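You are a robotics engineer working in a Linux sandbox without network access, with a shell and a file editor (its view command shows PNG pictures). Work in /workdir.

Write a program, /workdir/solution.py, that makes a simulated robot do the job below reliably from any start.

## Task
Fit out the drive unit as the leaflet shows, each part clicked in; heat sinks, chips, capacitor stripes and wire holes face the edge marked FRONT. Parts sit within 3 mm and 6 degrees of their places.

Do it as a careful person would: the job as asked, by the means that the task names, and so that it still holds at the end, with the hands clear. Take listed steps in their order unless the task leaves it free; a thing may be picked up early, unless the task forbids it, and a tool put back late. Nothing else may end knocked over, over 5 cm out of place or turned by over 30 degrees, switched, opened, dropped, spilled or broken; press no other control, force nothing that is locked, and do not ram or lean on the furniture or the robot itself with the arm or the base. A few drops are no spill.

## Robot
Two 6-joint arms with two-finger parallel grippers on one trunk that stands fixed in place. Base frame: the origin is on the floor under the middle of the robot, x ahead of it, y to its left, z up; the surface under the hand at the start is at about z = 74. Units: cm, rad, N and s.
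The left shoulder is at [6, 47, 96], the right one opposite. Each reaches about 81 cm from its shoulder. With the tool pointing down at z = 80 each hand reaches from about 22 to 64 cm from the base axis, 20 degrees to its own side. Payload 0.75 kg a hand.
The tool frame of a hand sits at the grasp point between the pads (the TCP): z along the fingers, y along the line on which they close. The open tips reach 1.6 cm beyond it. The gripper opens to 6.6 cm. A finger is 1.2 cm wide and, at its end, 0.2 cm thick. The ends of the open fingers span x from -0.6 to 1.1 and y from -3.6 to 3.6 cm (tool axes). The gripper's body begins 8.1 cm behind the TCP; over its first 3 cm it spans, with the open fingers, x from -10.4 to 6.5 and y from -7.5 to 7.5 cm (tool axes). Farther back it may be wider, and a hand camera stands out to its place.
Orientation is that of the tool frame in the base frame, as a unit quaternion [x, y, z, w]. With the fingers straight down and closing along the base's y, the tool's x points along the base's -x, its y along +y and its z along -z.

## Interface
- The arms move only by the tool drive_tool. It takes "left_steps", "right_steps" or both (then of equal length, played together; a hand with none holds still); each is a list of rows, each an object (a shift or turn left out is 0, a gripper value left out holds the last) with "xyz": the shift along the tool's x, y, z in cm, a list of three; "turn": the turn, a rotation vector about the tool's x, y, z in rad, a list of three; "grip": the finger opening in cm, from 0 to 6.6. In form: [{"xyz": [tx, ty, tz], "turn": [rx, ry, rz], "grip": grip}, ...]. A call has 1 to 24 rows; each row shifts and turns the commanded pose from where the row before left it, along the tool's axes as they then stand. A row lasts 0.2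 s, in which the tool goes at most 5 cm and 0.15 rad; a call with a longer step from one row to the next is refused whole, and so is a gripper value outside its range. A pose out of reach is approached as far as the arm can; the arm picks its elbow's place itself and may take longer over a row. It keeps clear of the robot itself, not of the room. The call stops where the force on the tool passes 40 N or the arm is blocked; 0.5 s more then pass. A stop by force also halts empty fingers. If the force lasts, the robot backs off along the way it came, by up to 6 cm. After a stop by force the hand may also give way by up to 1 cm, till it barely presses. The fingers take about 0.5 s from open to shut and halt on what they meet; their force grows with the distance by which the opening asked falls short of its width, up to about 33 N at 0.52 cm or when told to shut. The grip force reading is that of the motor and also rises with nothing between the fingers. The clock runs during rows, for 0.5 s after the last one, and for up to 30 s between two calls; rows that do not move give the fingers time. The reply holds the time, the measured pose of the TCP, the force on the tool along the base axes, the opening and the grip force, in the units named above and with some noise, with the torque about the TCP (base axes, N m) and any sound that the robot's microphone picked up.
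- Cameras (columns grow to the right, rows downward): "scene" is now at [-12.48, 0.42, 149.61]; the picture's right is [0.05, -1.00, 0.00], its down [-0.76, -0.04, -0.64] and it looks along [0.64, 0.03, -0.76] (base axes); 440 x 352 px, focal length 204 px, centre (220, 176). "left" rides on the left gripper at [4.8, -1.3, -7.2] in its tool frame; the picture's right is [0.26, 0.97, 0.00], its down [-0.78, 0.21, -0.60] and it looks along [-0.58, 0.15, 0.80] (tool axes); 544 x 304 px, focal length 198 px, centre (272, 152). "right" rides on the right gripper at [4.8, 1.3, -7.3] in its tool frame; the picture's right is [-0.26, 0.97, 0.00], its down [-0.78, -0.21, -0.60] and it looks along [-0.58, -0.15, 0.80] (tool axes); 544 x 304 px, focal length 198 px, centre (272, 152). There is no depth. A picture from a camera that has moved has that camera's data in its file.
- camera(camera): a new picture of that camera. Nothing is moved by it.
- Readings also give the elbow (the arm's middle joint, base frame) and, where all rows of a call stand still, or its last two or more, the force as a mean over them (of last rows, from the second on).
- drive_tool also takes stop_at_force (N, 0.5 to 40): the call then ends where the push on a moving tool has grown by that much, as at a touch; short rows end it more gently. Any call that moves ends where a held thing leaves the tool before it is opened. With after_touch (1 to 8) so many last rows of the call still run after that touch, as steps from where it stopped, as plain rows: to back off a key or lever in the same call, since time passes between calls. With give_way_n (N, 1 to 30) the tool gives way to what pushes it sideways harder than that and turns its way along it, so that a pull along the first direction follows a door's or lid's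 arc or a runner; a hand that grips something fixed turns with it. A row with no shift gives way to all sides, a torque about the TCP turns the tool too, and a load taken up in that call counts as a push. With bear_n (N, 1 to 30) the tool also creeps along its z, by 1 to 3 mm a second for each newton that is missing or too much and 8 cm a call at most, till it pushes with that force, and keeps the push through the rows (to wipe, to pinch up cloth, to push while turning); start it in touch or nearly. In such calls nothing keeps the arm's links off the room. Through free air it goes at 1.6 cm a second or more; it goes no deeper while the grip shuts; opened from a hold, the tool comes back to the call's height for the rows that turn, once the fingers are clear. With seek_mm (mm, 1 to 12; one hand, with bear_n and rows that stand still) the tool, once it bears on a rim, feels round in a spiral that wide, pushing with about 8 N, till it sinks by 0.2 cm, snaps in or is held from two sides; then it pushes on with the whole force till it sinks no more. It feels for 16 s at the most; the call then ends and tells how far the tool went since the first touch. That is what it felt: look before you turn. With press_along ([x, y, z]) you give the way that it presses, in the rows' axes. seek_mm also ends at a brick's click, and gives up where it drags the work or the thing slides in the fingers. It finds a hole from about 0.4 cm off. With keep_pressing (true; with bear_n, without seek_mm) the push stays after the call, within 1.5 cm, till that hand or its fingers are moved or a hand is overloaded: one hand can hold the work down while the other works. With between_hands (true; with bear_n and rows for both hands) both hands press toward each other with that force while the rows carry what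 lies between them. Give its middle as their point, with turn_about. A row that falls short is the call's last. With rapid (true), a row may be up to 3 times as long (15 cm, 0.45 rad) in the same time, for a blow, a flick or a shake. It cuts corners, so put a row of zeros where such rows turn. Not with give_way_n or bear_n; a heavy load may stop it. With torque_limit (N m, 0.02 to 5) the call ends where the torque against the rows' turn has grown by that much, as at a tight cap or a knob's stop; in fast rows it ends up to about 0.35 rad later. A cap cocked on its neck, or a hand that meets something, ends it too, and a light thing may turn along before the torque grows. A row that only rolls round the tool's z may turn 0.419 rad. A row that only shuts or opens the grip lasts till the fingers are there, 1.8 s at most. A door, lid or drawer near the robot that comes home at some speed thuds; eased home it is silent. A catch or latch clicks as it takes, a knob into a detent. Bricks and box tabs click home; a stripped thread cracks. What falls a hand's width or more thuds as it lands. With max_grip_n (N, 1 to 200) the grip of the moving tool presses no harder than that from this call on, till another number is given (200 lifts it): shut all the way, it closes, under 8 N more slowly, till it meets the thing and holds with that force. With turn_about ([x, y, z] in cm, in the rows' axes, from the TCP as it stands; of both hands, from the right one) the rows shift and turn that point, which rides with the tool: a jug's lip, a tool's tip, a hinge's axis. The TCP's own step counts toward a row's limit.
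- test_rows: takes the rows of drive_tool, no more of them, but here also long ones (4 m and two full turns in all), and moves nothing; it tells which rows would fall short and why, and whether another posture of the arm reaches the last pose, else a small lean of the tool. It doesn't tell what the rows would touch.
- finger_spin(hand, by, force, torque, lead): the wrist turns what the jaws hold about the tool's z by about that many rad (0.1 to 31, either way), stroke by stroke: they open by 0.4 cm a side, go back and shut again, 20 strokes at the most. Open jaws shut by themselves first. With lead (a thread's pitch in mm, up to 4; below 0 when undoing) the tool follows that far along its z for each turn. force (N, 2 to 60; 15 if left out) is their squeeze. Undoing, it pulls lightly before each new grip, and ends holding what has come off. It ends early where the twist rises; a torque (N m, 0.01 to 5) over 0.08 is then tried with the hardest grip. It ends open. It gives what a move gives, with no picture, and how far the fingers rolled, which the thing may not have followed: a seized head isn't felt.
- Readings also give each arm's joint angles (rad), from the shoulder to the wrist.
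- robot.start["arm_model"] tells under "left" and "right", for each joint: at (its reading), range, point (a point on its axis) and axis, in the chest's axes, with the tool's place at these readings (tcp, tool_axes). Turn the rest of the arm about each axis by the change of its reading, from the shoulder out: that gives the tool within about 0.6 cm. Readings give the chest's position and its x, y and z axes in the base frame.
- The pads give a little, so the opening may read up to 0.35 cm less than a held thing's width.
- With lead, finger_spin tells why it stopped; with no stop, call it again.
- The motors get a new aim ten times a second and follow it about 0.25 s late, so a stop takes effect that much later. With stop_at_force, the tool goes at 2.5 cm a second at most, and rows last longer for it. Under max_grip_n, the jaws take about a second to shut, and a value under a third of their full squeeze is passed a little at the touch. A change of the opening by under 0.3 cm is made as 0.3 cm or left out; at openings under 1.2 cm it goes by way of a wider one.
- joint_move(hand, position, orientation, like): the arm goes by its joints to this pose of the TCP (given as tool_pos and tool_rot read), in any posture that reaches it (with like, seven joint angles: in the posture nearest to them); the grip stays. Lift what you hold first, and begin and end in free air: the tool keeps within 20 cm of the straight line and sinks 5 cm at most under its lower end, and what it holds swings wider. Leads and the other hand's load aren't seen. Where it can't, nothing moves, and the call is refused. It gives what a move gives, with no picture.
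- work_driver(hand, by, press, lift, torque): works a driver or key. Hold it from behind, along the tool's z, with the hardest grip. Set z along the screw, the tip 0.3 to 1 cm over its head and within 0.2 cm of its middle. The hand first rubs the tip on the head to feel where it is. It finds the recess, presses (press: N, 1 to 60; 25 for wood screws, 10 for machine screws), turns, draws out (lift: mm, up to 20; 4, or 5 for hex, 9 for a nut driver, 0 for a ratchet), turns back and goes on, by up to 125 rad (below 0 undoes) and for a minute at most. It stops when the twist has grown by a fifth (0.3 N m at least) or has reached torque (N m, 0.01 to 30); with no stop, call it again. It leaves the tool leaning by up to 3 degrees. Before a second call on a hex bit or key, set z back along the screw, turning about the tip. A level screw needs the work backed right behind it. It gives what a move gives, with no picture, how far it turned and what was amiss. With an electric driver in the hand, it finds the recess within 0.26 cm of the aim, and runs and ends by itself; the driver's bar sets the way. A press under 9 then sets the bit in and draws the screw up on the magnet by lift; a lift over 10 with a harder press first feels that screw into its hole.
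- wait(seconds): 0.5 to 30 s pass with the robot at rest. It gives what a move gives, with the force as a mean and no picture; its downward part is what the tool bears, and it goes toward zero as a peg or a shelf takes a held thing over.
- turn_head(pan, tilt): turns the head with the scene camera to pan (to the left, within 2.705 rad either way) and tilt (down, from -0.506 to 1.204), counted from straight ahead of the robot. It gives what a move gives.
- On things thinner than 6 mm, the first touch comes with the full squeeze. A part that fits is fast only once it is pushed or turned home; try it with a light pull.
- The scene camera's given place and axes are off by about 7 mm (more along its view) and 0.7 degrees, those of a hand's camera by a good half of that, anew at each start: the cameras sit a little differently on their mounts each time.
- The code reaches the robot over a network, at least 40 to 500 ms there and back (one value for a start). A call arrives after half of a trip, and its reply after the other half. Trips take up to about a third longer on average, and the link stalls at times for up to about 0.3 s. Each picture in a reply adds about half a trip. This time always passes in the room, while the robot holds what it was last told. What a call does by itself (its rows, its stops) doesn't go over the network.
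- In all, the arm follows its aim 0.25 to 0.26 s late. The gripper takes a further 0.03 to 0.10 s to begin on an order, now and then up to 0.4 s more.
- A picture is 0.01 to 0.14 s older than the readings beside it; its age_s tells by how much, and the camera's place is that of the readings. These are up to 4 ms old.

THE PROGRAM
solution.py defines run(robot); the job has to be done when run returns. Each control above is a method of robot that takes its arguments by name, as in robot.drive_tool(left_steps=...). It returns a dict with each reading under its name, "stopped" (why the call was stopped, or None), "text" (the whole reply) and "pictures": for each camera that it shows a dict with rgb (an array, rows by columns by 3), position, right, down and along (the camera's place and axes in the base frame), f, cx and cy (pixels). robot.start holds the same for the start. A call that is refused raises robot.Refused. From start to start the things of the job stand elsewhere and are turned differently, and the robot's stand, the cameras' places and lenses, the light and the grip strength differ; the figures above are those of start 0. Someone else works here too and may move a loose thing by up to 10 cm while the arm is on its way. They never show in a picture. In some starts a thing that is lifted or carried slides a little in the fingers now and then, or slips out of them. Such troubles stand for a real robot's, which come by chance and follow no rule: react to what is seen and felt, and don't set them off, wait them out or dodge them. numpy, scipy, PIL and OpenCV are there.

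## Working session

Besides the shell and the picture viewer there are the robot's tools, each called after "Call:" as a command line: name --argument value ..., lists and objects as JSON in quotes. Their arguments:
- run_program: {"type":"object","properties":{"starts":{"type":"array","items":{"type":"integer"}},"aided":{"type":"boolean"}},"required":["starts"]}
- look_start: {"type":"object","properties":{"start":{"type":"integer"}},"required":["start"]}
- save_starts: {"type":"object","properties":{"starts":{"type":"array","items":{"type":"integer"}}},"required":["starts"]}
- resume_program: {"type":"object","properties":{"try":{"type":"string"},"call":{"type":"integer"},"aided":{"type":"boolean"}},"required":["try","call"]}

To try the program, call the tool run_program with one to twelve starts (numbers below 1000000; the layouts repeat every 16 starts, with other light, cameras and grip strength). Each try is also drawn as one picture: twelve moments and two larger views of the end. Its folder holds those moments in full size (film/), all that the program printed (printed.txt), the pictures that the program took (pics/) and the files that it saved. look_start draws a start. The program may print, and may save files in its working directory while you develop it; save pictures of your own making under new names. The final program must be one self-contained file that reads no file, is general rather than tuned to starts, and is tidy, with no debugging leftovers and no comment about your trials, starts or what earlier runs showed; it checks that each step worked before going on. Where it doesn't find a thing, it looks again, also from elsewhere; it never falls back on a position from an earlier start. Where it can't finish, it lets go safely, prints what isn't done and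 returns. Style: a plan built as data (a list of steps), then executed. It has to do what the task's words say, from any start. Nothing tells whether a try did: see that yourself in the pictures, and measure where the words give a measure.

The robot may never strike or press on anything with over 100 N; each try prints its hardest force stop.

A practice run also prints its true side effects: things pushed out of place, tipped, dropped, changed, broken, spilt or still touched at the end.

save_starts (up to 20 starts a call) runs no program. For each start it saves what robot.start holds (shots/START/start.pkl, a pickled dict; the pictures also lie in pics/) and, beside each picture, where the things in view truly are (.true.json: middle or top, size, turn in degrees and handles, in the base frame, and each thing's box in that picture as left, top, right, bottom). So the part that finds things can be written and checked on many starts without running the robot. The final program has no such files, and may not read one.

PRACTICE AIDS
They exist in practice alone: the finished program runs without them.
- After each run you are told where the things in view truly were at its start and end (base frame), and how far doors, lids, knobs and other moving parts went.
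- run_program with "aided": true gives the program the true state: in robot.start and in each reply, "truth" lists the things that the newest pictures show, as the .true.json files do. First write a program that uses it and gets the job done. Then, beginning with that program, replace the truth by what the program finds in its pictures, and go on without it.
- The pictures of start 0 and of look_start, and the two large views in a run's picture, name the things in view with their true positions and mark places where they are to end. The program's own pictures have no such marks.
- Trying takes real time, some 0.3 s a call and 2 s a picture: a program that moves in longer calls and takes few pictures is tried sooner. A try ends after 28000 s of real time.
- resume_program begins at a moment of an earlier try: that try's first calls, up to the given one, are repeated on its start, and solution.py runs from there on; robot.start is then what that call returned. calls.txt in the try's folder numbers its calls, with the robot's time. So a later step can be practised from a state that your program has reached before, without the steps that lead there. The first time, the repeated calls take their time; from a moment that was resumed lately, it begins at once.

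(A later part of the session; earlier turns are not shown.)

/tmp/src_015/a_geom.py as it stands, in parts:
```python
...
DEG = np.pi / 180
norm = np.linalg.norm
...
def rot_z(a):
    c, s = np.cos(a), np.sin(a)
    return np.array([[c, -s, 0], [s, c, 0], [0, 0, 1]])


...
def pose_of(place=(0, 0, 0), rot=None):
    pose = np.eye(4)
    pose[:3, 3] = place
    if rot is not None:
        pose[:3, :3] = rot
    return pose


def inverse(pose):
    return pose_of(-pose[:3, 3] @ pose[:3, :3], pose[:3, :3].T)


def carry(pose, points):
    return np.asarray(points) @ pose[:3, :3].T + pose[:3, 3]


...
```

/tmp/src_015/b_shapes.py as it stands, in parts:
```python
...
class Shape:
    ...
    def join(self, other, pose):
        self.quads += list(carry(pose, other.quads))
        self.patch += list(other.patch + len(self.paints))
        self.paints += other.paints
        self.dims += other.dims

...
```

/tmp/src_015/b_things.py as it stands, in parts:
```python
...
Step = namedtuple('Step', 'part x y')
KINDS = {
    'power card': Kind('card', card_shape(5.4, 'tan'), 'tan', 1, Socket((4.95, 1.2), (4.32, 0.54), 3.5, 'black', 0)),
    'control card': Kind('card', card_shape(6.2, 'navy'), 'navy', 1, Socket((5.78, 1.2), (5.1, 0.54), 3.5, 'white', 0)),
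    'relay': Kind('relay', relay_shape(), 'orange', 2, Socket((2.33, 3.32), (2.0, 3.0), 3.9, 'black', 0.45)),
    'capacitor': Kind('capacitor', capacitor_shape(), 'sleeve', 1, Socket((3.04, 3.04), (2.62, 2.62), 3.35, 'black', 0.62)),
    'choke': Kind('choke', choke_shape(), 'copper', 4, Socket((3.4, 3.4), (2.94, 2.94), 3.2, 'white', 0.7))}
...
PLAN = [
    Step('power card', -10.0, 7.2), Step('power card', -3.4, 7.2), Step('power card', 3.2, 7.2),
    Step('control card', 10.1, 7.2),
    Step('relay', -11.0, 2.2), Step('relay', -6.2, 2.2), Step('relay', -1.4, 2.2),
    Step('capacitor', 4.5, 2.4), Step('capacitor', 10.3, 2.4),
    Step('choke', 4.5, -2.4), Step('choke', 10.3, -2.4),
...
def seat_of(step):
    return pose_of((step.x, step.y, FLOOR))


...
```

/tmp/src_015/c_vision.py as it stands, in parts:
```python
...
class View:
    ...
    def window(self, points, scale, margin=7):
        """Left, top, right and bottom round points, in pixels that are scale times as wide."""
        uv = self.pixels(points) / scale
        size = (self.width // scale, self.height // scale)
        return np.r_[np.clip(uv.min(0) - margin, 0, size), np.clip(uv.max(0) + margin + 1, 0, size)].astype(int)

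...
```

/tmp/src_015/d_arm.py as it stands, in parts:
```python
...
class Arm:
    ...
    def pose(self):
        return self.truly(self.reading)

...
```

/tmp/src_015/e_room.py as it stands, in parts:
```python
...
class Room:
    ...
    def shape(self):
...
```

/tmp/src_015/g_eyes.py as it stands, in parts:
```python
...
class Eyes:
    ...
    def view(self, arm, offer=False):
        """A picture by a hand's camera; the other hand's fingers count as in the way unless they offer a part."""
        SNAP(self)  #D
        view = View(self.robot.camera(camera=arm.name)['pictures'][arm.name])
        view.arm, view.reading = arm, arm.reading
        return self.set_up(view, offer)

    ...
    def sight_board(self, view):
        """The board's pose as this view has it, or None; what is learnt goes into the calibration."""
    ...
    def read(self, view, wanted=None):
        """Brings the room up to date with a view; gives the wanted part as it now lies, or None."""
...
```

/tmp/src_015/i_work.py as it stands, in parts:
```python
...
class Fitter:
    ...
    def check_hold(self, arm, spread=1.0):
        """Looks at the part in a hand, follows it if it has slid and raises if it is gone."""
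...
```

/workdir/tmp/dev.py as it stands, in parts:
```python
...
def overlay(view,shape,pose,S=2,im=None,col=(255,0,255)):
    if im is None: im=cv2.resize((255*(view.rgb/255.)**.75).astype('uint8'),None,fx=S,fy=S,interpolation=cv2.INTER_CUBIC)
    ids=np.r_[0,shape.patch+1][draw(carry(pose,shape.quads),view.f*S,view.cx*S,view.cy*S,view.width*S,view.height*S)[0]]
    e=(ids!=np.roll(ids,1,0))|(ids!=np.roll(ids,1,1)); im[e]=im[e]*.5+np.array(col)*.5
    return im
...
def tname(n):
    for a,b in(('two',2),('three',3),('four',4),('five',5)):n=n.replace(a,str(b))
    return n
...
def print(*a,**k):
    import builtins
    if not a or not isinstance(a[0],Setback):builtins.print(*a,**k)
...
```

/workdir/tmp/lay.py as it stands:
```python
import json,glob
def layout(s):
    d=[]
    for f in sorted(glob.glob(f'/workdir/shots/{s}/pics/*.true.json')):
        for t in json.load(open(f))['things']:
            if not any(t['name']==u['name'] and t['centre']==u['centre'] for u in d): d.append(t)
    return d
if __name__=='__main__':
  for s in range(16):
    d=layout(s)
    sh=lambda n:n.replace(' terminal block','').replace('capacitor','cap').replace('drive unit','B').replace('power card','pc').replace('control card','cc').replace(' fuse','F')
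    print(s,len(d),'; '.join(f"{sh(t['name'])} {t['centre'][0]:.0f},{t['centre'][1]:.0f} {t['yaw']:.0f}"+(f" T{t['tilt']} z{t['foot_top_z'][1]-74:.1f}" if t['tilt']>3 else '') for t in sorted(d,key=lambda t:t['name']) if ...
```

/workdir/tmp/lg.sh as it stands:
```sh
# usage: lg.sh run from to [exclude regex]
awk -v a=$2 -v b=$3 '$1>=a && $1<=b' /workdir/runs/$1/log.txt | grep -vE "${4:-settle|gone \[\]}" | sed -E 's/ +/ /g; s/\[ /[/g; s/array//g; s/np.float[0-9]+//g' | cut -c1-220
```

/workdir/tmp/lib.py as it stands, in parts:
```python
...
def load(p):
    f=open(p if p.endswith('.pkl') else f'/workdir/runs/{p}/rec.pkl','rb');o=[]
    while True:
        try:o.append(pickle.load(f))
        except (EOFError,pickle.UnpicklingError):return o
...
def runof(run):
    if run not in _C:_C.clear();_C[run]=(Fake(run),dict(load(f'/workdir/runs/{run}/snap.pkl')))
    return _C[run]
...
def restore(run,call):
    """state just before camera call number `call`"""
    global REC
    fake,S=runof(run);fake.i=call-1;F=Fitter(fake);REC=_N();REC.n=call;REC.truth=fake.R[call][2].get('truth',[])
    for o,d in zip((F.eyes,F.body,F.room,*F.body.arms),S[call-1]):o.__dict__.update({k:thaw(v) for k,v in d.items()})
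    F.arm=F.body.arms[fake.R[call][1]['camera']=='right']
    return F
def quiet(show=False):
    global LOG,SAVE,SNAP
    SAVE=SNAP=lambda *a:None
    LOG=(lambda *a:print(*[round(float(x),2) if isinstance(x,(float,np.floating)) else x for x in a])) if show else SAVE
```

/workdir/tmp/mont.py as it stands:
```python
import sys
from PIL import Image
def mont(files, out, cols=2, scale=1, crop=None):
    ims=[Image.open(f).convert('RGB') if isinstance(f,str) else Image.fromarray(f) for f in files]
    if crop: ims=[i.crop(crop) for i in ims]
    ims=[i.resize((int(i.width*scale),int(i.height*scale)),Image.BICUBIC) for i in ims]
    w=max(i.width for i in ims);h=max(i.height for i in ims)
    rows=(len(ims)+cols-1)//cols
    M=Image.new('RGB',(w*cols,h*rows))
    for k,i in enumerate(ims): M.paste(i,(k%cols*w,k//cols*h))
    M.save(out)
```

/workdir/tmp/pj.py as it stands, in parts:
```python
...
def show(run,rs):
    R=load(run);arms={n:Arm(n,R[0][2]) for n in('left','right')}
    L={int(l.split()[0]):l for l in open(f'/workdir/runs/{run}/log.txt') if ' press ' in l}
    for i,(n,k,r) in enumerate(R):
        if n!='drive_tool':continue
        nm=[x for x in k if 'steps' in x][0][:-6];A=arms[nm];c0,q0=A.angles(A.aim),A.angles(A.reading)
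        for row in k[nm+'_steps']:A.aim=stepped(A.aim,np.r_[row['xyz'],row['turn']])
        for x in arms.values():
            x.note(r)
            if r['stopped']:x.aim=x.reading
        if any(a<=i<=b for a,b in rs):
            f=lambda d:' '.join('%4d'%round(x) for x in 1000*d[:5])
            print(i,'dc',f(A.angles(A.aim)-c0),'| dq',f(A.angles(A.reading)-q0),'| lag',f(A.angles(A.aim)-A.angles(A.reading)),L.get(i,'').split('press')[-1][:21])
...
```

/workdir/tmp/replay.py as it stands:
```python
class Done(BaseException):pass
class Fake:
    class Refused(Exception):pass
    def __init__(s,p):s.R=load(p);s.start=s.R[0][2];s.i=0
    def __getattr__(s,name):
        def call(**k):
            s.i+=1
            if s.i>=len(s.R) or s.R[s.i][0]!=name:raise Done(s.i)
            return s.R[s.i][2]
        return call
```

```bash
cd /workdir && cat > tmp/b1.py <<'E'
exec(open('/workdir/tmp/lib.py').read())
quiet()
R=load('015_start1')
print({t['name']:t['size'] for t in R[0][2]['truth']}, R[0][2]['truth'][12])
ims=[]
for run,c in (('015_start7',445),('015_start7',689),('015_start4',485),('015_start7',455),('015_start7',449),('015_start4',610)):
    F=restore(run,c);v=F.eyes.view(F.arm)
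    ims.append(cv2.resize((255*(v.rgb[20:190,205:335]/255.)**.75).astype('uint8'),None,fx=4,fy=4,interpolation=cv2.INTER_CUBIC))
mont(ims,'tmp/a.png',3)
E
python3 tmp/b1.py
```

```text
{'drive unit': [28.0, 19.4, 3.9], 'power card': [5.4, 1.2, 5.2], 'control card': [6.2, 0.5, 5.2], 'relay': [1.8, 2.8, 3.6], 'capacitor': [2.5, 2.5, 4.0], 'choke': [2.8, 2.8, 2.4], 'blue fuse': [2.9, 0.9, 3.3], 'red fuse': [2.9, 0.9, 3.3], 'yellow fuse': [2.9, 0.9, 3.3], 'three-way terminal block': [2.5, 1.8, 2.6]} {'name': 'blue fuse', 'centre': [53.2, 15.5, 74.4], 'size': [2.9, 0.9, 3.3], 'yaw': 99.0, 'tilt': 90, 'foot_top_z': [74.0, 74.9]}
```

View /workdir/tmp/a.png

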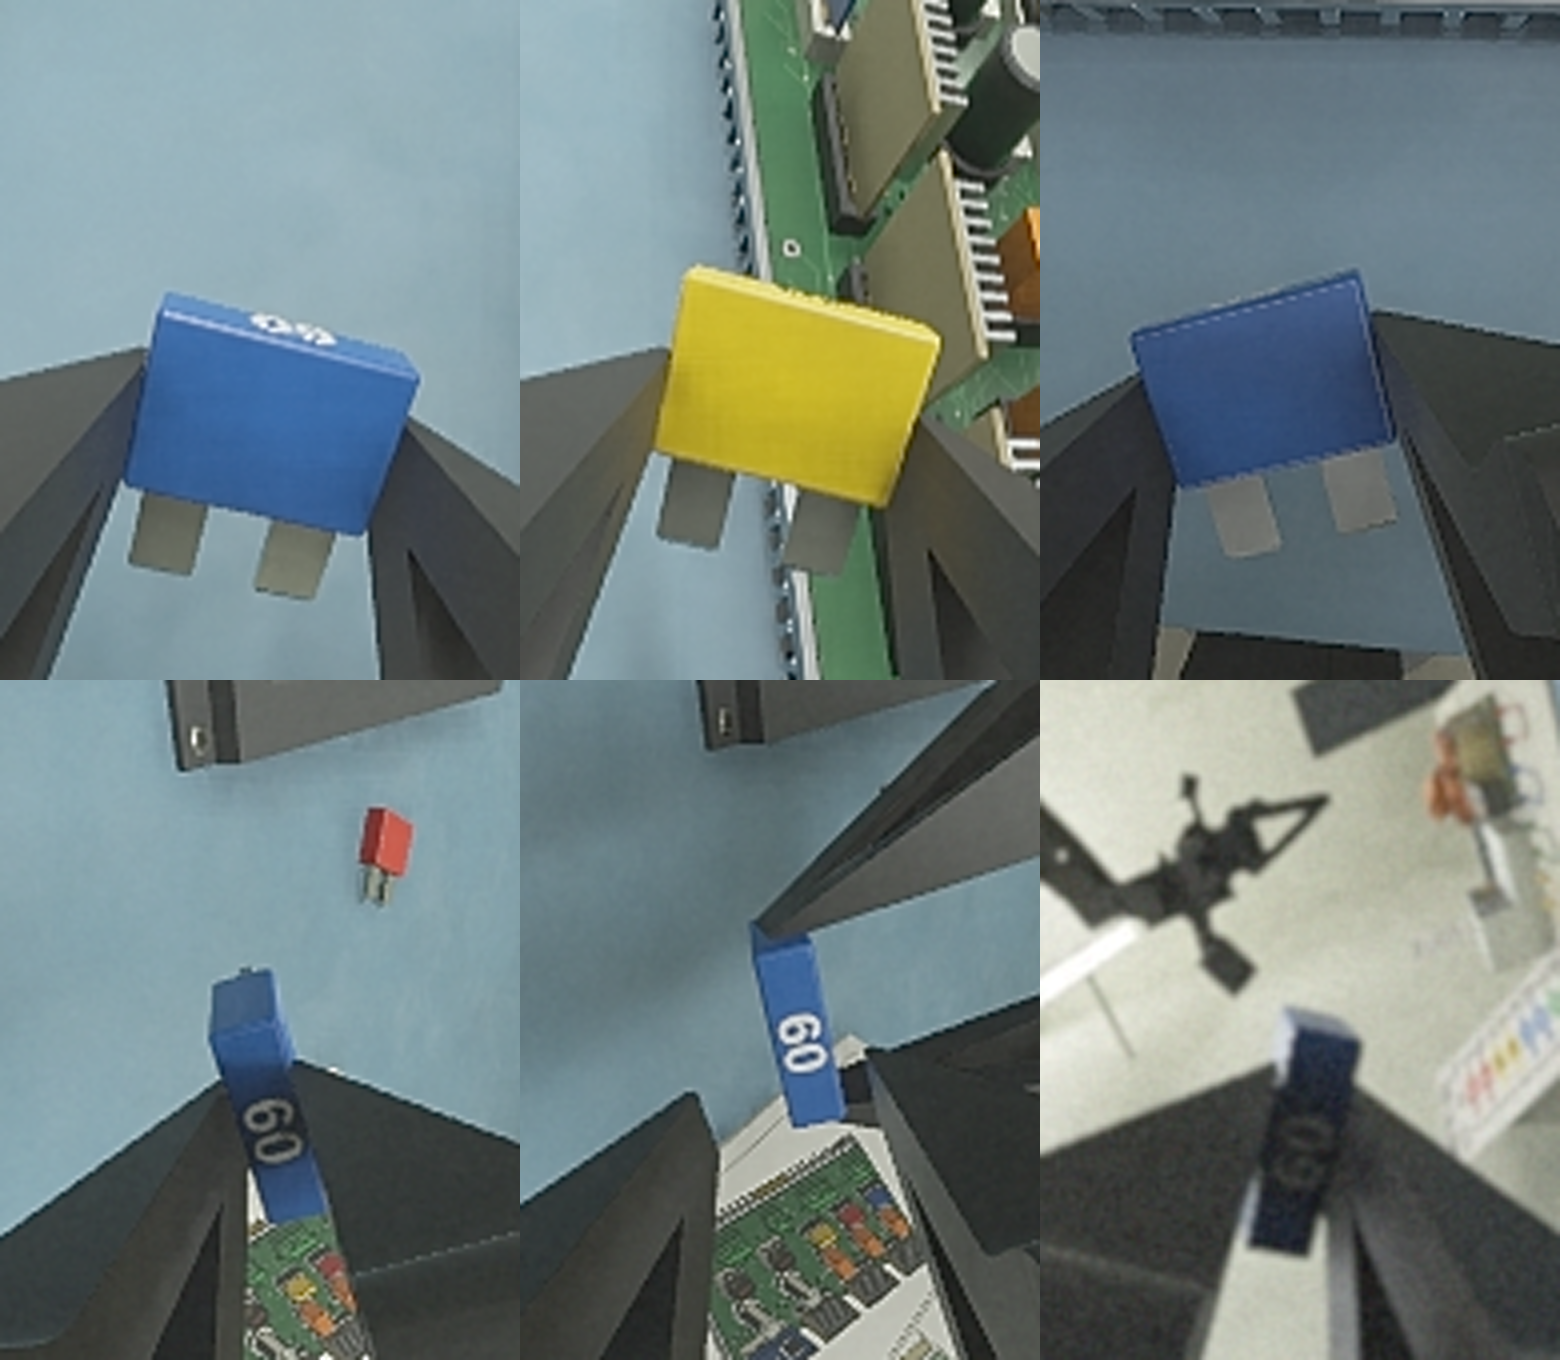

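```bash
cd /workdir && cat > tmp/ds.py <<'E'
# grasp sequences from logs
import re
def grasps(run):
    G=[];cur={};offers=[];step=None
    R=runof(run)[0].R
    for l in open(f'/workdir/runs/{run}/log.txt'):
        w=l.split();n=int(w[0]) if w and w[0].isdigit() else None
        if n is None:continue
        if w[2]=='STEP':step=eval(l[l.index('Step('):l.index(')')+1])
        elif w[2]=='offered':offers.append(n)
        elif w[2] in('move','plan'):offers=[]
        elif w[2]=='shut':
            h='left' if 'left_steps' in R[n][1] else 'right'
            cur[h]=dict(run=run,step=step,hand=h,shut=n,offers=offers,ev=[]);G.append(cur[h]);offers=[]
        elif w[2]=='hold':last=cur[R[n][1]['camera']];last['ev'].append(['hold',n])
        elif w[2]=='SLID':last['ev'][-1].append('SLID')
        elif w[2]=='SEEN':last['ev'].append(['press',n,' True ' in l])
    return [g for g in G if g['ev']]
E
cat > tmp/b2.py <<'E'
exec(open('/workdir/tmp/lib.py').read());exec(open('/workdir/tmp/ds.py').read())
quiet();ims=[]
for s in (1,7,4,8,10,11):
    run=f'015_start{s}';L=open(f'runs/{run}/log.txt').read().split('\n')
    for g in grasps(run):
        for i,e in enumerate(g['ev']):
            if e[0]=='press':break
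            l=[x for x in L if x.startswith(f'{e[1]} ') and ' hold ' in x][0]
            d=np.array(l[l.index('[')+1:l.index(']')].split(),float)
            if i and ('SLID' in e or norm(d[:3])>.15) or not i and not g['offers'] and ('SLID' in e or norm(d[:3])>.4):
                print(s,g['step'].part,i,re.sub(' +',' ',l)[:150],e[2:])
E
python3 tmp/b2.py
```

```text
1 power card 1 76 119 hold 1.12 firm 0.87 2533 [ 0.11 -0.03 -0.22 -0.35 -1. -0.13] loose 0.89 2674 [-0.07 -0.07 -0.34 -0.64 0.3 -0.18] []
1 blue fuse 1 471 624 hold 2.79 firm 0.77 1156 [ 0.02 -0.16 -0.09 -1.66 -0.12 -0.1 ] loose 0.75 1205 [ 0.01 -0.2 -0.08 -3.54 0.17 -0.8 ] []
1 yellow fuse 1 559 753 hold 2.79 firm 0.8 1414 [-0.02 -0.13 -0.04 -1.54 0.06 0.08] loose 0.84 1642 [-0.03 -0.32 -0.02 -6.7 -0.09 0.14] ['SLID']
7 power card 2 77 156 hold 1.1 firm 0.84 4127 [ 0.03 0.05 -0.27 0.72 0.24 0.38] loose 0.86 4192 [-0.06 0.08 -0.31 1.15 0.97 0.16] []
7 power card 1 108 205 hold 1.11 firm 0.84 3225 [ 0.03 0.14 -0.22 1.87 -0.14 0.43] loose 0.85 3683 [-0.05 0.21 -0.25 2.82 0.5 0.07] ['SLID']
7 blue fuse 1 445 800 hold 2.78 firm 0.63 1502 [-0.02 -0.15 -0.08 -1.66 0.15 -0.04] loose 0.7 1650 [-0.04 -0.29 -0.17 0.57 0.63 -1.69] []
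7 blue fuse 2 460 831 hold 0.79 firm 0.45 201 [-0. -0. 0.02 -0. 0.2 0.03] loose 0.48 287 [-1.06 0.26 1.01 0.77 10.77 0.12] ['SLID']
4 power card 0 88 135 hold 1.1 firm 0.85 1768 [ 0.41 0.04 -0.21 0.42 -1.32 0.07] loose 0.85 1774 [ 0.52 0.07 -0.25 0.54 -1.57 -0.11] []
4 relay 1 260 382 hold 1.68 firm 0.62 523 [ 0.04 -0.09 0.05 -0.15 -0.01 0.09] loose 0.78 714 [ 0.08 -0.25 0.38 1.43 1.35 -0.65] ['SLID']
8 power card 1 177 311 hold 1.11 firm 0.64 945 [-0.15 0.04 -0.08 0.48 1.69 -0.1 ] loose 0.58 865 [ 0.15 0.13 -0.37 2.44 -3.71 -0.44] []
8 choke 2 535 780 hold 2.55 firm 0.49 1096 [ 0.01 -0.04 -0.03 -0.97 -0.18 -0.01] loose 0.66 2284 [ 0.02 0.01 -0.03 0.05 -0.39 -7.4 ] ['SLID']
8 blue fuse 1 605 872 hold 2.77 firm 0.7 1062 [ 0.01 -0.28 -0.01 -2.37 -0.08 -0.03] loose 0.68 1387 [-0.02 -0.53 -0.15 -0.48 0.21 -0.83] ['SLID']
8 red fuse 1 692 1010 hold 0.78 firm 0.42 488 [-0.03 -0.06 -0.09 -0.22 -0.25 -0.2 ] loose 0.44 644 [-0.22 -0.06 -0.24 -0.88 3.09 -0.91] ['SLID']
8 3-way terminal block 1 766 1113 hold 1.7 firm 0.53 886 [-0.04 0.01 -0.17 -0.04 0.05 0.02] loose 0.59 947 [-0.02 0.02 -0.25 0.09 0.29 0.59] []
8 5-way terminal block 1 795 1150 hold 1.7 firm 0.48 1219 [-0.07 0.02 -0.14 -0.01 1.35 -0.12] loose 0.48 1210 [-0.07 0.01 -0.15 -0.02 1.43 -0.11] []
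10 control card 2 330 560 hold 0.45 firm 0.72 1217 [-0.06 0.17 0.05 1.68 0.09 0.1 ] loose 0.63 946 [-0.95 0.29 0.9 0.79 12.79 -0.49] []
10 relay 1 440 722 hold 2.69 firm 0.82 1811 [-0.12 -0.02 0.1 -0.03 -0.97 0.08] loose 0.8 1896 [-0.67 -0.18 0.33 0.36 0.36 1.24] []
10 red fuse 2 696 1150 hold 2.77 firm 0.52 1008 [0. 0.1 0.07 1.18 0.06 0.2 ] loose 0.53 1159 [ 0.07 0.22 0.24 1.89 -0.72 0.89] ['SLID']
10 yellow fuse 0 736 1209 hold 1.99 firm 0.52 100 [-0.27 -0.02 -0.02 -0.11 -0.06 3.07] loose 0.53 166 [-0.11 0.11 -0.23 -0.57 -1.45 6.5 ] ['SLID']
10 yellow fuse 1 738 1215 hold 1.99 firm 0.57 295 [ 0.04 0.06 -0.02 -0.1 -0.17 -1.34] loose 0.86 800 [ -0.43 -0.46 -0.29 -0.87 0.14 -11.05] ['SLID']
10 yellow fuse 1 766 1263 hold 2.77 firm 0.75 1709 [ 0. 0.02 0.19 -1.17 0.01 -0.06] loose 0.8 2022 [ 0.07 0.07 0.47 -2.22 -0.92 0.01] ['SLID']
11 power card 1 107 147 hold 1.1 firm 0.35 621 [ 0.15 0.09 0.08 0.34 -2.53 -0.02] loose 0.84 3735 [ 0.07 0.1 -1.1 1.27 -1.09 0.03] ['SLID']
11 control card 1 192 258 hold 0.44 firm 0.55 1084 [-0.01 0. 0.07 -0.08 -0.34 0.01] loose 0.62 1456 [ 0.47 0.33 0.97 1.85 -3.38 0.43] ['SLID']
11 control card 1 283 364 hold 0.4 firm 0.67 1186 [-0.02 -0.01 0.02 -0.24 0.3 0.12] loose 0.79 1375 [-0.8 0.07 0.54 0.24 6.3 0.02] ['SLID']
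11 control card 1 296 388 hold 0.42 firm 0.66 1041 [ 0.21 0. 0. -0.06 0.3 -0.27] loose 0.56 1360 [ 0.63 0.3 0.71 1.85 -1.98 1.22] ['SLID']
11 control card 2 298 391 hold 0.42 firm 0.62 1491 [-0.13 -0.09 -0.1 -0.8 0.86 -0.55] loose 0.61 1580 [-0.05 0.04 0.98 -0.83 0.98 -1.57] []
11 relay 2 383 492 hold 1.69 firm 0.62 547 [-0. -0.06 -0.18 -1.13 -0.03 -0.04] loose 0.43 396 [-0.21 0.28 0.05 1.51 1.55 0.06] []
11 blue fuse 1 667 854 hold 2.78 firm 0.6 1327 [-0.02 -0.1 -0.11 -0.88 0.18 -0.12] loose 0.68 1426 [-0.05 -0.25 -0.2 1.76 0.75 -2.59] []
```

```bash
cd /workdir && cat > tmp/mkhold.py <<'E'
# builds tmp/holds_RUN.pkl : per grasp the views with truth relative to the board
exec(open('/workdir/tmp/lib.py').read());exec(open('/workdir/tmp/ds.py').read())
quiet();out=[]
for d in sorted(glob.glob(f'runs/{sys.argv[1]}_start*')):
    run=d[5:];R=runof(run)[0].R
    T=[r[2]['truth'] for r in R if r[0]=='camera' and 'truth' in r[2]]
    b=[t for t in T[0] if t['name']=='drive unit'][0]
    B=pose_of((*b['centre'][:2],74),rot_z(b['yaw']*DEG))
    # refine the board from seated parts
    P=[];Q=[]
    for st in PLAN[4:]:
        w=carry(B@seat_of(st),KINDS[st.part].shape.middle)
        c=[t['centre'] for L in T[-30:] for t in L if tname(t['name'])==st.part and norm(t['centre']-w)<.5]
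        if c:P.append((st.x,st.y));Q.append(c[-1][:2])
    P=np.array(P);Q=np.array(Q);p=P-P.mean(0);q=Q-Q.mean(0);a=np.arctan2((p[:,0]*q[:,1]-p[:,1]*q[:,0]).sum(),(p*q).sum())
    B=pose_of((*(Q.mean(0)-rot_z(a)[:2,:2]@P.mean(0)),74),rot_z(a))
    print(run,len(P),np.std(carry(B,np.c_[P,0*P[:,0]])[:,:2]-Q))
    for g in grasps(run):
        g['views']=[];g['step']=tuple(g['step']);st=Step(*g['step']);pressed=False
        for i,e in enumerate(g['ev']):
            if e[0]=='press':pressed=True;g['views'][-1]['click']=e[2];continue
            F=restore(run,e[1]);arm=F.arm;hold0=arm.hold;v=F.check_hold(arm,(1.5 if g['offers'] else 1) if not i else .4)
            rec=dict(n=e[1],before=hold0,after=arm.hold,pressed=pressed);pressed=False
            here=carry(arm.pose@arm.hold,arm.part.shape.middle)
            t=[t for t in REC.truth if tname(t['name'])==st.part and norm(t['centre']-here)<3]
            if t and norm((here-carry(F.room.board,(st.x,st.y,0)))[:2])<2:
                bp=F.eyes.sight_board(v)
                if bp is not None:
                    H=inverse(arm.pose)@bp@inverse(B)   # true base -> tool
                    rec.update(centre=carry(H,t[0]['centre']),up=H[:3,2],tilt=t[0]['tilt'],heading=H[:3,:3]@rot_z(t[0]['yaw']*DEG))
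            g['views'].append(rec)
        out.append(g)
pickle.dump(out,open(f'tmp/holds_{sys.argv[1]}.pkl','wb'))
E
time python3 tmp/mkhold.py 015
cat > tmp/b3.py <<'E'
exec(open('/workdir/tmp/lib.py').read())
G=pickle.load(open('tmp/holds_015.pkl','rb'))
for name in KINDS:
    E=[]
    for g in G:
        if g['step'][0]!=name:continue
        for v in g['views']:
            if 'centre' in v and 'click' in v:
                e=carry(inverse(v['after']),v['centre'])-KINDS[name].shape.middle
                E.append(f"{g['run'][9:]}:{v['n']} {e.round(2)} t{v['tilt']}/{np.arccos(v['up']@v['after'][:3,2])/DEG:.0f}{'' if v['click'] else ' FAIL'}".replace('  ',' '))
    print(name,' | '.join(E))
E
python3 tmp/b3.py
```

```text
015_start1 11 0.03149862413924565
015_start10 11 0.028139056150210187
015_start11 12 0.03152420663686856
015_start4 11 0.026803778021641085
015_start7 12 0.016298293338687764
015_start8 12 0.026194543435100637
power card 1:79 [-0.14 -0.02 -0.01] t2/0 | 1:113 [0.02 0.06 0.29] t2/1 | 1:144 [-0.13 0.02 0.05] t1/1 | 10:73 [-0.01 0.04 0.19] t1/1 | 10:106 [-0.05 -0.19 0.18] t1/1 | 10:160 [ 0.11 -0.05 0.15] t0/1 | 11:73 [-0.05 -0.05 0.27] t0/1 | 11:109 [ 0.03 -0.03 0.14] t1/1 | 11:155 [-0.  -0.01 0.14] t0/0 | 4:92 [-0.1  0.02 0.06] t0/0 | 4:124 [ 0.13 -0.02 -0.02] t2/1 | 4:172 [0.07 0.02 0.21] t0/0 | 7:77 [-0.12 0.17 0.09] t2/1 | 7:111 [-0.04 0.1  0.15] t1/1 | 7:146 [-0.16 0.1  0.31] t0/0 | 8:63 [-0.15 -0.13 0.25] t1/1 | 8:180 [-0.24 -0.06 0.05] t3/1 FAIL | 8:210 [-0.22 -0.06 -0.06] t4/2
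control card 1:180 [-0.01 -0.1  0.15] t1/1 | 10:208 [ 0.16 -0.03 0.35] t3/1 FAIL | 10:231 [0.19 0.03 0.36] t3/0 FAIL | 10:258 [0.24 0.03 0.31] t4/0 FAIL | 10:330 [ 0.11 -0.09 -0.12] t2/2 | 11:194 [-0.47 -0.33 -0.92] t3/1 FAIL | 11:214 [-0.44 -0.34 -0.99] t3/1 FAIL | 11:234 [-1.07 -0.6 -1.18] t7/2 FAIL | 11:298 [-0.3 -0.16 -0.74] t2/1 FAIL | 11:317 [-0.36 -0.23 -0.7 ] t1/1 FAIL | 11:341 [-0.37 -0.21 -1.28] t2/1 FAIL | 4:223 [0.21 0.  0.33] t1/0 | 7:177 [-0.17 0.12 0.17] t2/1 | 8:257 [-0.28 0.01 0.27] t1/1
relay 1:227 [ 0.05 0.06 -0.11] t1/0 | 1:259 [ 0.  0.01 -0.07] t0/1 | 1:291 [ 0.02 -0.04 0.08] t1/0 | 10:367 [-0.03 0.09 0.09] t1/1 | 10:404 [-0.03 0.06 0.03] t1/0 | 10:468 [ 0.04 -0.03 0.06] t1/0 | 11:383 [ 0.01 -0.1 -0.06] t1/1 | 11:427 [0.06 0.05 0. ] t1/0 | 11:461 [-0.01 -0.04 -0. ] t1/0 | 4:262 [-0.1  0.23 -0.31] t2/0 | 4:296 [0.02 0.08 0.06] t1/1 | 4:332 [ 0.03 -0.02 0.03] t0/1 | 7:211 [-0.14 0.17 -0.04] t0/1 | 7:244 [-0.13 0.16 -0.02] t1/1 | 7:294 [-0.07 0.08 0.05] t0/0 | 8:312 [-0.02 0.05 -0.06] t0/1 | 8:352 [ 0.04 -0.09 0.04] t1/0 | 8:413 [-0.01 -0.01 0.01] t1/0
capacitor 1:323 [-0.09 -0.05 0.06] t1/1 | 1:375 [-0.17 -0.08 -0.02] t0/0 | 10:517 [ 0.05 -0.04 0.07] t1/0 | 10:550 [ 0.08 0.01 -0.02] t0/1 | 11:497 [-0.09 0.02 0.1 ] t1/0 | 11:562 [-0.05 0.08 0.13] t1/0 | 4:370 [-0.  -0.09 0.06] t1/0 | 4:407 [0.01 0.04 0.19] t1/0 | 7:326 [-0.03 0.  0.03] t0/0 | 7:354 [-0.  0.02 0.03] t1/0 | 8:455 [ 0.02 -0.04 0.05] t0/0 | 8:503 [-0.13 -0.11 -0.01] t1/0
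choke 1:408 [-0.04 0.04 0.19] t0/0 | 1:436 [ 0.09 -0.04 0.1 ] t1/1 | 10:585 [0.05 0.  0.05] t0/0 | 10:616 [0.01 0.05 0.01] t1/0 | 11:600 [ 0.11 -0.01 -0.11] t1/1 | 11:636 [ 0.03 0.04 -0.06] t2/0 | 4:435 [-0.03 0.04 0.03] t1/0 | 7:383 [-0.1  0.1  0.02] t1/0 | 7:415 [-0.14 -0.  0.05] t1/1 | 8:535 [-0.04 0.04 0.08] t1/0 | 8:570 [ 0.03 0.02 -0.05] t2/1
blue fuse 1:485 [-0.05 0.11 -0.04] t2/0 | 11:681 [-0.  0.02 -0.08] t3/0 | 4:514 [ 0.07 -0.12 0.2 ] t2/0 FAIL | 4:550 [-0.21 0.11 1.64] t7/5 FAIL | 4:577 [-0.12 0.03 1.7 ] t2/0 FAIL | 7:460 [ 0.69 -0.01 -0.58] t0/11 FAIL | 7:496 [ 0.12 0.03 -0.29] t19/0 FAIL | 7:522 [ 0.75 -0.25 -0.12] t15/12 FAIL | 7:578 [-0.11 0.07 0.22] t0/0 | 8:641 [-0.03 0.01 0.13] t2/0
red fuse 1:530 [-0.01 -0.08 -0.23] t1/0 | 10:696 [ 0.04 -0.08 0.02] t1/2 | 11:729 [ 0.08 -0.1 -0.29] t2/0 | 4:664 [-0.06 0.04 -0.13] t1/0 | 7:639 [-0.12 0.02 0.25] t0/0 | 8:695 [0.14 0.04 0.17] t5/1
yellow fuse 1:573 [ 0.1 -0.09 -0.41] t1/0 | 10:768 [-0.  0.04 0.05] t1/0 | 11:771 [ 0.04 -0.04 -0.02] t1/0 | 7:704 [-0.17 0.1  0.36] t3/0 | 8:736 [-0.06 0.05 0.23] t1/1
2-way terminal block 
3-way terminal block 1:605 [-0.02 0.03 -0.12] t1/0 | 10:818 [-0.03 -0.  0.01] t1/1 | 11:805 [-0.01 0.01 -0.01] t3/0 | 4:751 [-0.  0.  0.04] t1/1 | 7:741 [-0.04 -0.04 -0.03] t1/0 | 8:768 [-0.01 0.04 -0.11] t1/1
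4-way terminal block 4:851 [ 0.02 -0.06 0.1 ] t1/0
5-way terminal block 4:786 [-0.06 -0.02 -0.08] t1/1 | 8:797 [ 0.13 0.04 -0.2 ] t0/1
real	1m21.597s
user	1m21.203s
sys	0m0.368s
```

```bash
cd /workdir && cat > tmp/b4.py <<'E'
import re,sys,glob,numpy as np,collections
S=collections.defaultdict(list)
for f in sorted(glob.glob(f'runs/{sys.argv[1]}_*/log.txt')):
    P=[]
    for l in open(f):
        w=l.split()
        if len(w)<3:continue
        if w[2]=='over':P=[]
        if w[2]=='press':P.append([float(x) for x in re.findall(r'-?\d+\.\d*',l[l.index('['):])])
        if w[2]=='SEEN' and ' True ' in l:
            P=np.array(P);k=l[l.index('SEEN')+5:l.index(' True')].split();k=k[-1] if k[-1]!='card' else k[0]
            i=np.argmax(P[:,4]>6) if (P[:,4]>6).any() else -2
            S[k].append('%.0f(%.2f,%.2f,%d)'%(P[:,4].max(),P[i,2]-P[-1,2],P[-2,2]-P[-1,2],len(P)))
for k in S:print(k,' '.join(S[k]))
E
python3 tmp/b4.py 015; sh tmp/lg.sh 015_start4 515 536 | cut -c1-70;  sh tmp/lg.sh 015_start10 209 225 | cut -c1-70
```

```text
515 760 over [-0.07 0.1 2.06 0.1 -0.1 0.09]
516 761 press [-0.14 0.02 1.67] load 0.0 -0.6 0.22
517 762 press [0.01 -0.05 1.64] load 0.6 0.6 0.22
518 763 press [0.05 0.03 1.39] load 0.36 1.0 0.22
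519 764 press [0.09 -0.02 1.29] load 1.0 1.0 0.22
520 765 press [-0.15 0.1 0.83] load 0.0 -0.1 0.22
521 766 press [-0.16 0.15 0.68] load 1.1 1.1 0.3
522 767 press [-0.19 0.15 0.59] load 2.81 2.9 0.3
523 768 press [-0.19 0.16 0.51] load 4.58 6.0 0.3
524 769 press [-0.16 0.16 0.32] load 5.46 6.3 0.3
525 770 press [-0.13 0.16 0.27] load 8.68 9.4 0.45
526 771 press [-0.11 0.16 0.18] load 11.5 11.5 0.45
527 772 press [-0.12 0.18 0.13] load 14.6 14.6 0.45
528 773 press [-0.12 0.23 0.06] load 16.4 16.4 0.45
529 774 press [-0.09 0.24 -0.2 ] load 17.93 20.0 0.45
530 774 press [-0.06 0.25 -0.25] load 20.9 20.9 0.45
531 776 press [-0.07 0.26 -0.29] load 22.6 22.6 0.45
532 776 press [-0.08 0.24 -0.32] load 22.7 22.7 0.45
533 777 press [-0.09 0.28 -0.4 ] load 24.7 24.7 0.45
535 779 SEEN blue fuse False [0.28 0.08 -0.42 0.56 -1.09 0.17] lean 0.
211 366 over [0.1 -0.07 1.3 0.17 -0.47 -0.01]
212 368 press [0.02 0.08 1.17] load 0.8 0.8 0.22
213 369 press [0.08 0.01 1.03] load 0.0 -0.1 0.22
214 370 press [0.03 -0.07 0.86] load 0.55 0.9 0.22
215 371 press [0.02 0.08 0.75] load 0.6 0.6 0.22
216 372 press [-0.05 -0.03 0.42] load 0.0 2.4 0.22
217 374 press [-0.03 -0.02 0.43] load 3.3 5.9 0.3
218 375 press [-0. -0.02 0.42] load 6.0 6.0 0.3
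219 376 press [-0.01 -0.01 0.42] load 10.82 11.7 0.45
220 377 press [-0.03 -0.01 0.42] load 13.7 13.7 0.45
221 378 press [-0.02 -0.02 0.42] load 17.6 17.6 0.45
222 379 press [-0.01 0.02 0.4 ] load 20.5 20.5 0.45
223 380 press [-0.02 0.03 0.38] load 24.3 24.3 0.45
225 382 SEEN control card False [-0.17 0.01 0.52 -0.16 -0.77 -1.1 ] leTraceback (most recent call last):
  File "/workdir/tmp/b4.py", line 9, in <module>
    if w[2]=='press':P.append([float(x) for x in re.findall(r'-?\d+\.\d*',l[l.index('['):])])
                     ^^^^^^^^
AttributeError: 'numpy.ndarray' object has no attribute 'append'
```

```bash
cd /workdir && sed -i 's/len(P)))$/len(P)));P=[]/' tmp/b4.py && python3 tmp/b4.py 015
```

```text
power 9(0.36,0.36,12) 8(0.32,0.32,11) 9(0.24,0.17,11) 11(0.31,0.16,13) 15(0.44,0.28,17) 12(0.62,0.30,11) 10(0.46,0.41,13) 9(0.50,0.39,24) 10(0.51,0.40,11) 10(0.18,0.14,13) 14(0.50,0.36,14) 12(0.50,0.46,11) 10(0.47,0.40,12) 11(0.40,0.35,11) 9(0.40,0.21,12) 8(0.41,0.41,24) 12(0.53,0.39,15)
control 9(0.45,0.37,21) 13(0.44,0.26,17) 13(0.50,0.33,14) 7(0.32,0.23,12) 9(0.56,0.39,26)
relay 12(0.48,0.14,13) 12(0.27,0.27,12) 14(1.09,0.16,14) 9(0.42,0.42,13) 15(0.53,0.38,15) 15(0.49,0.38,27) 16(0.56,0.40,26) 13(0.41,0.31,14) 14(0.58,0.37,15) 15(0.39,0.34,12) 12(0.55,0.39,15) 13(0.57,0.38,15) 11(0.52,0.44,11) 15(0.52,0.36,14) 14(0.58,0.42,12) 12(1.08,0.35,16) 11(0.40,0.17,16) 10(0.41,0.36,18)
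capacitor 9(0.11,0.11,11) 10(0.69,0.15,12) 11(0.08,0.08,11) 28(0.75,0.04,12) 14(0.11,0.10,12) 14(0.12,0.06,15) 12(0.06,0.07,20) 16(0.12,0.11,10) 13(0.11,0.10,10) 13(0.08,0.08,9) 14(0.12,0.08,14) 13(0.11,0.10,15)
choke 17(0.11,0.10,11) 16(0.03,0.04,14) 12(0.14,0.14,10) 15(0.15,0.13,11) 16(0.15,0.11,16) 10(0.09,0.11,10) 11(0.11,0.10,10) 15(0.09,0.08,10) 17(0.12,0.10,10) 15(0.12,0.11,10) 13(0.38,0.12,11)
fuse 14(0.52,0.37,12) 11(0.51,0.43,11) 14(0.58,0.38,15) 25(0.97,0.29,20) 22(0.66,0.37,17) 15(0.44,0.36,10) 12(0.77,0.41,9) 12(0.39,0.18,12) 13(0.52,0.43,15) 16(0.57,0.38,12) 15(0.61,0.42,24) 13(0.62,0.44,14) 13(0.52,0.39,15) 14(0.67,0.34,11) 16(0.50,0.33,15) 13(0.47,0.38,13)
block 16(0.07,0.06,10) 17(0.11,0.09,9) 13(0.07,0.08,10) 16(0.42,0.06,13) 16(0.11,0.10,13) 16(0.11,0.10,12) 13(0.00,0.12,12) 22(0.11,0.05,12) 19(0.11,0.05,12) 18(0.21,0.13,16) 11(0.00,0.15,10) 12(0.11,0.08,20) 20(0.11,0.11,14) 19(0.13,0.09,12) 13(0.10,0.08,12) 18(0.10,0.08,11) 16(0.15,0.12,14) 15(0.13,0.11,14) 13(0.12,0.10,12) 19(0.13,0.10,10) 16(0.11,0.09,11) 27(0.56,0.09,11) 18(0.09,0.07,12) 15(0.12,0.09,15)
```

```bash
cd /workdir && cat > tmp/b5.py <<'E'
exec(open('/workdir/tmp/lib.py').read())
quiet()
ims=[]
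for run,c,sp in (('015_start10',202,1.5),('015_start10',208,.4),('015_start10',187,.4),('015_start4',218,1.5)):
    F=restore(run,c);arm=F.arm;v=F.check_hold(arm,sp);p=inverse(arm.mount)@arm.hold
    w=v.window(carry(p,arm.part.shape.corners),1);m=(w[:2]+w[2:])//2*5;m=np.maximum(m,(190,400))
    cr=np.s_[m[1]-400:m[1]+400,m[0]-190:m[0]+190]
    ims+=[cv2.resize((255*(v.rgb/255.)**.75).astype('uint8'),None,fx=5,fy=5,interpolation=cv2.INTER_CUBIC)[cr],overlay(v,arm.part.shape,p,5)[cr]]
mont(ims[::2]+ims[1::2],'tmp/a.png',4)
E
python3 tmp/b5.py
```

```text
(no output)
```

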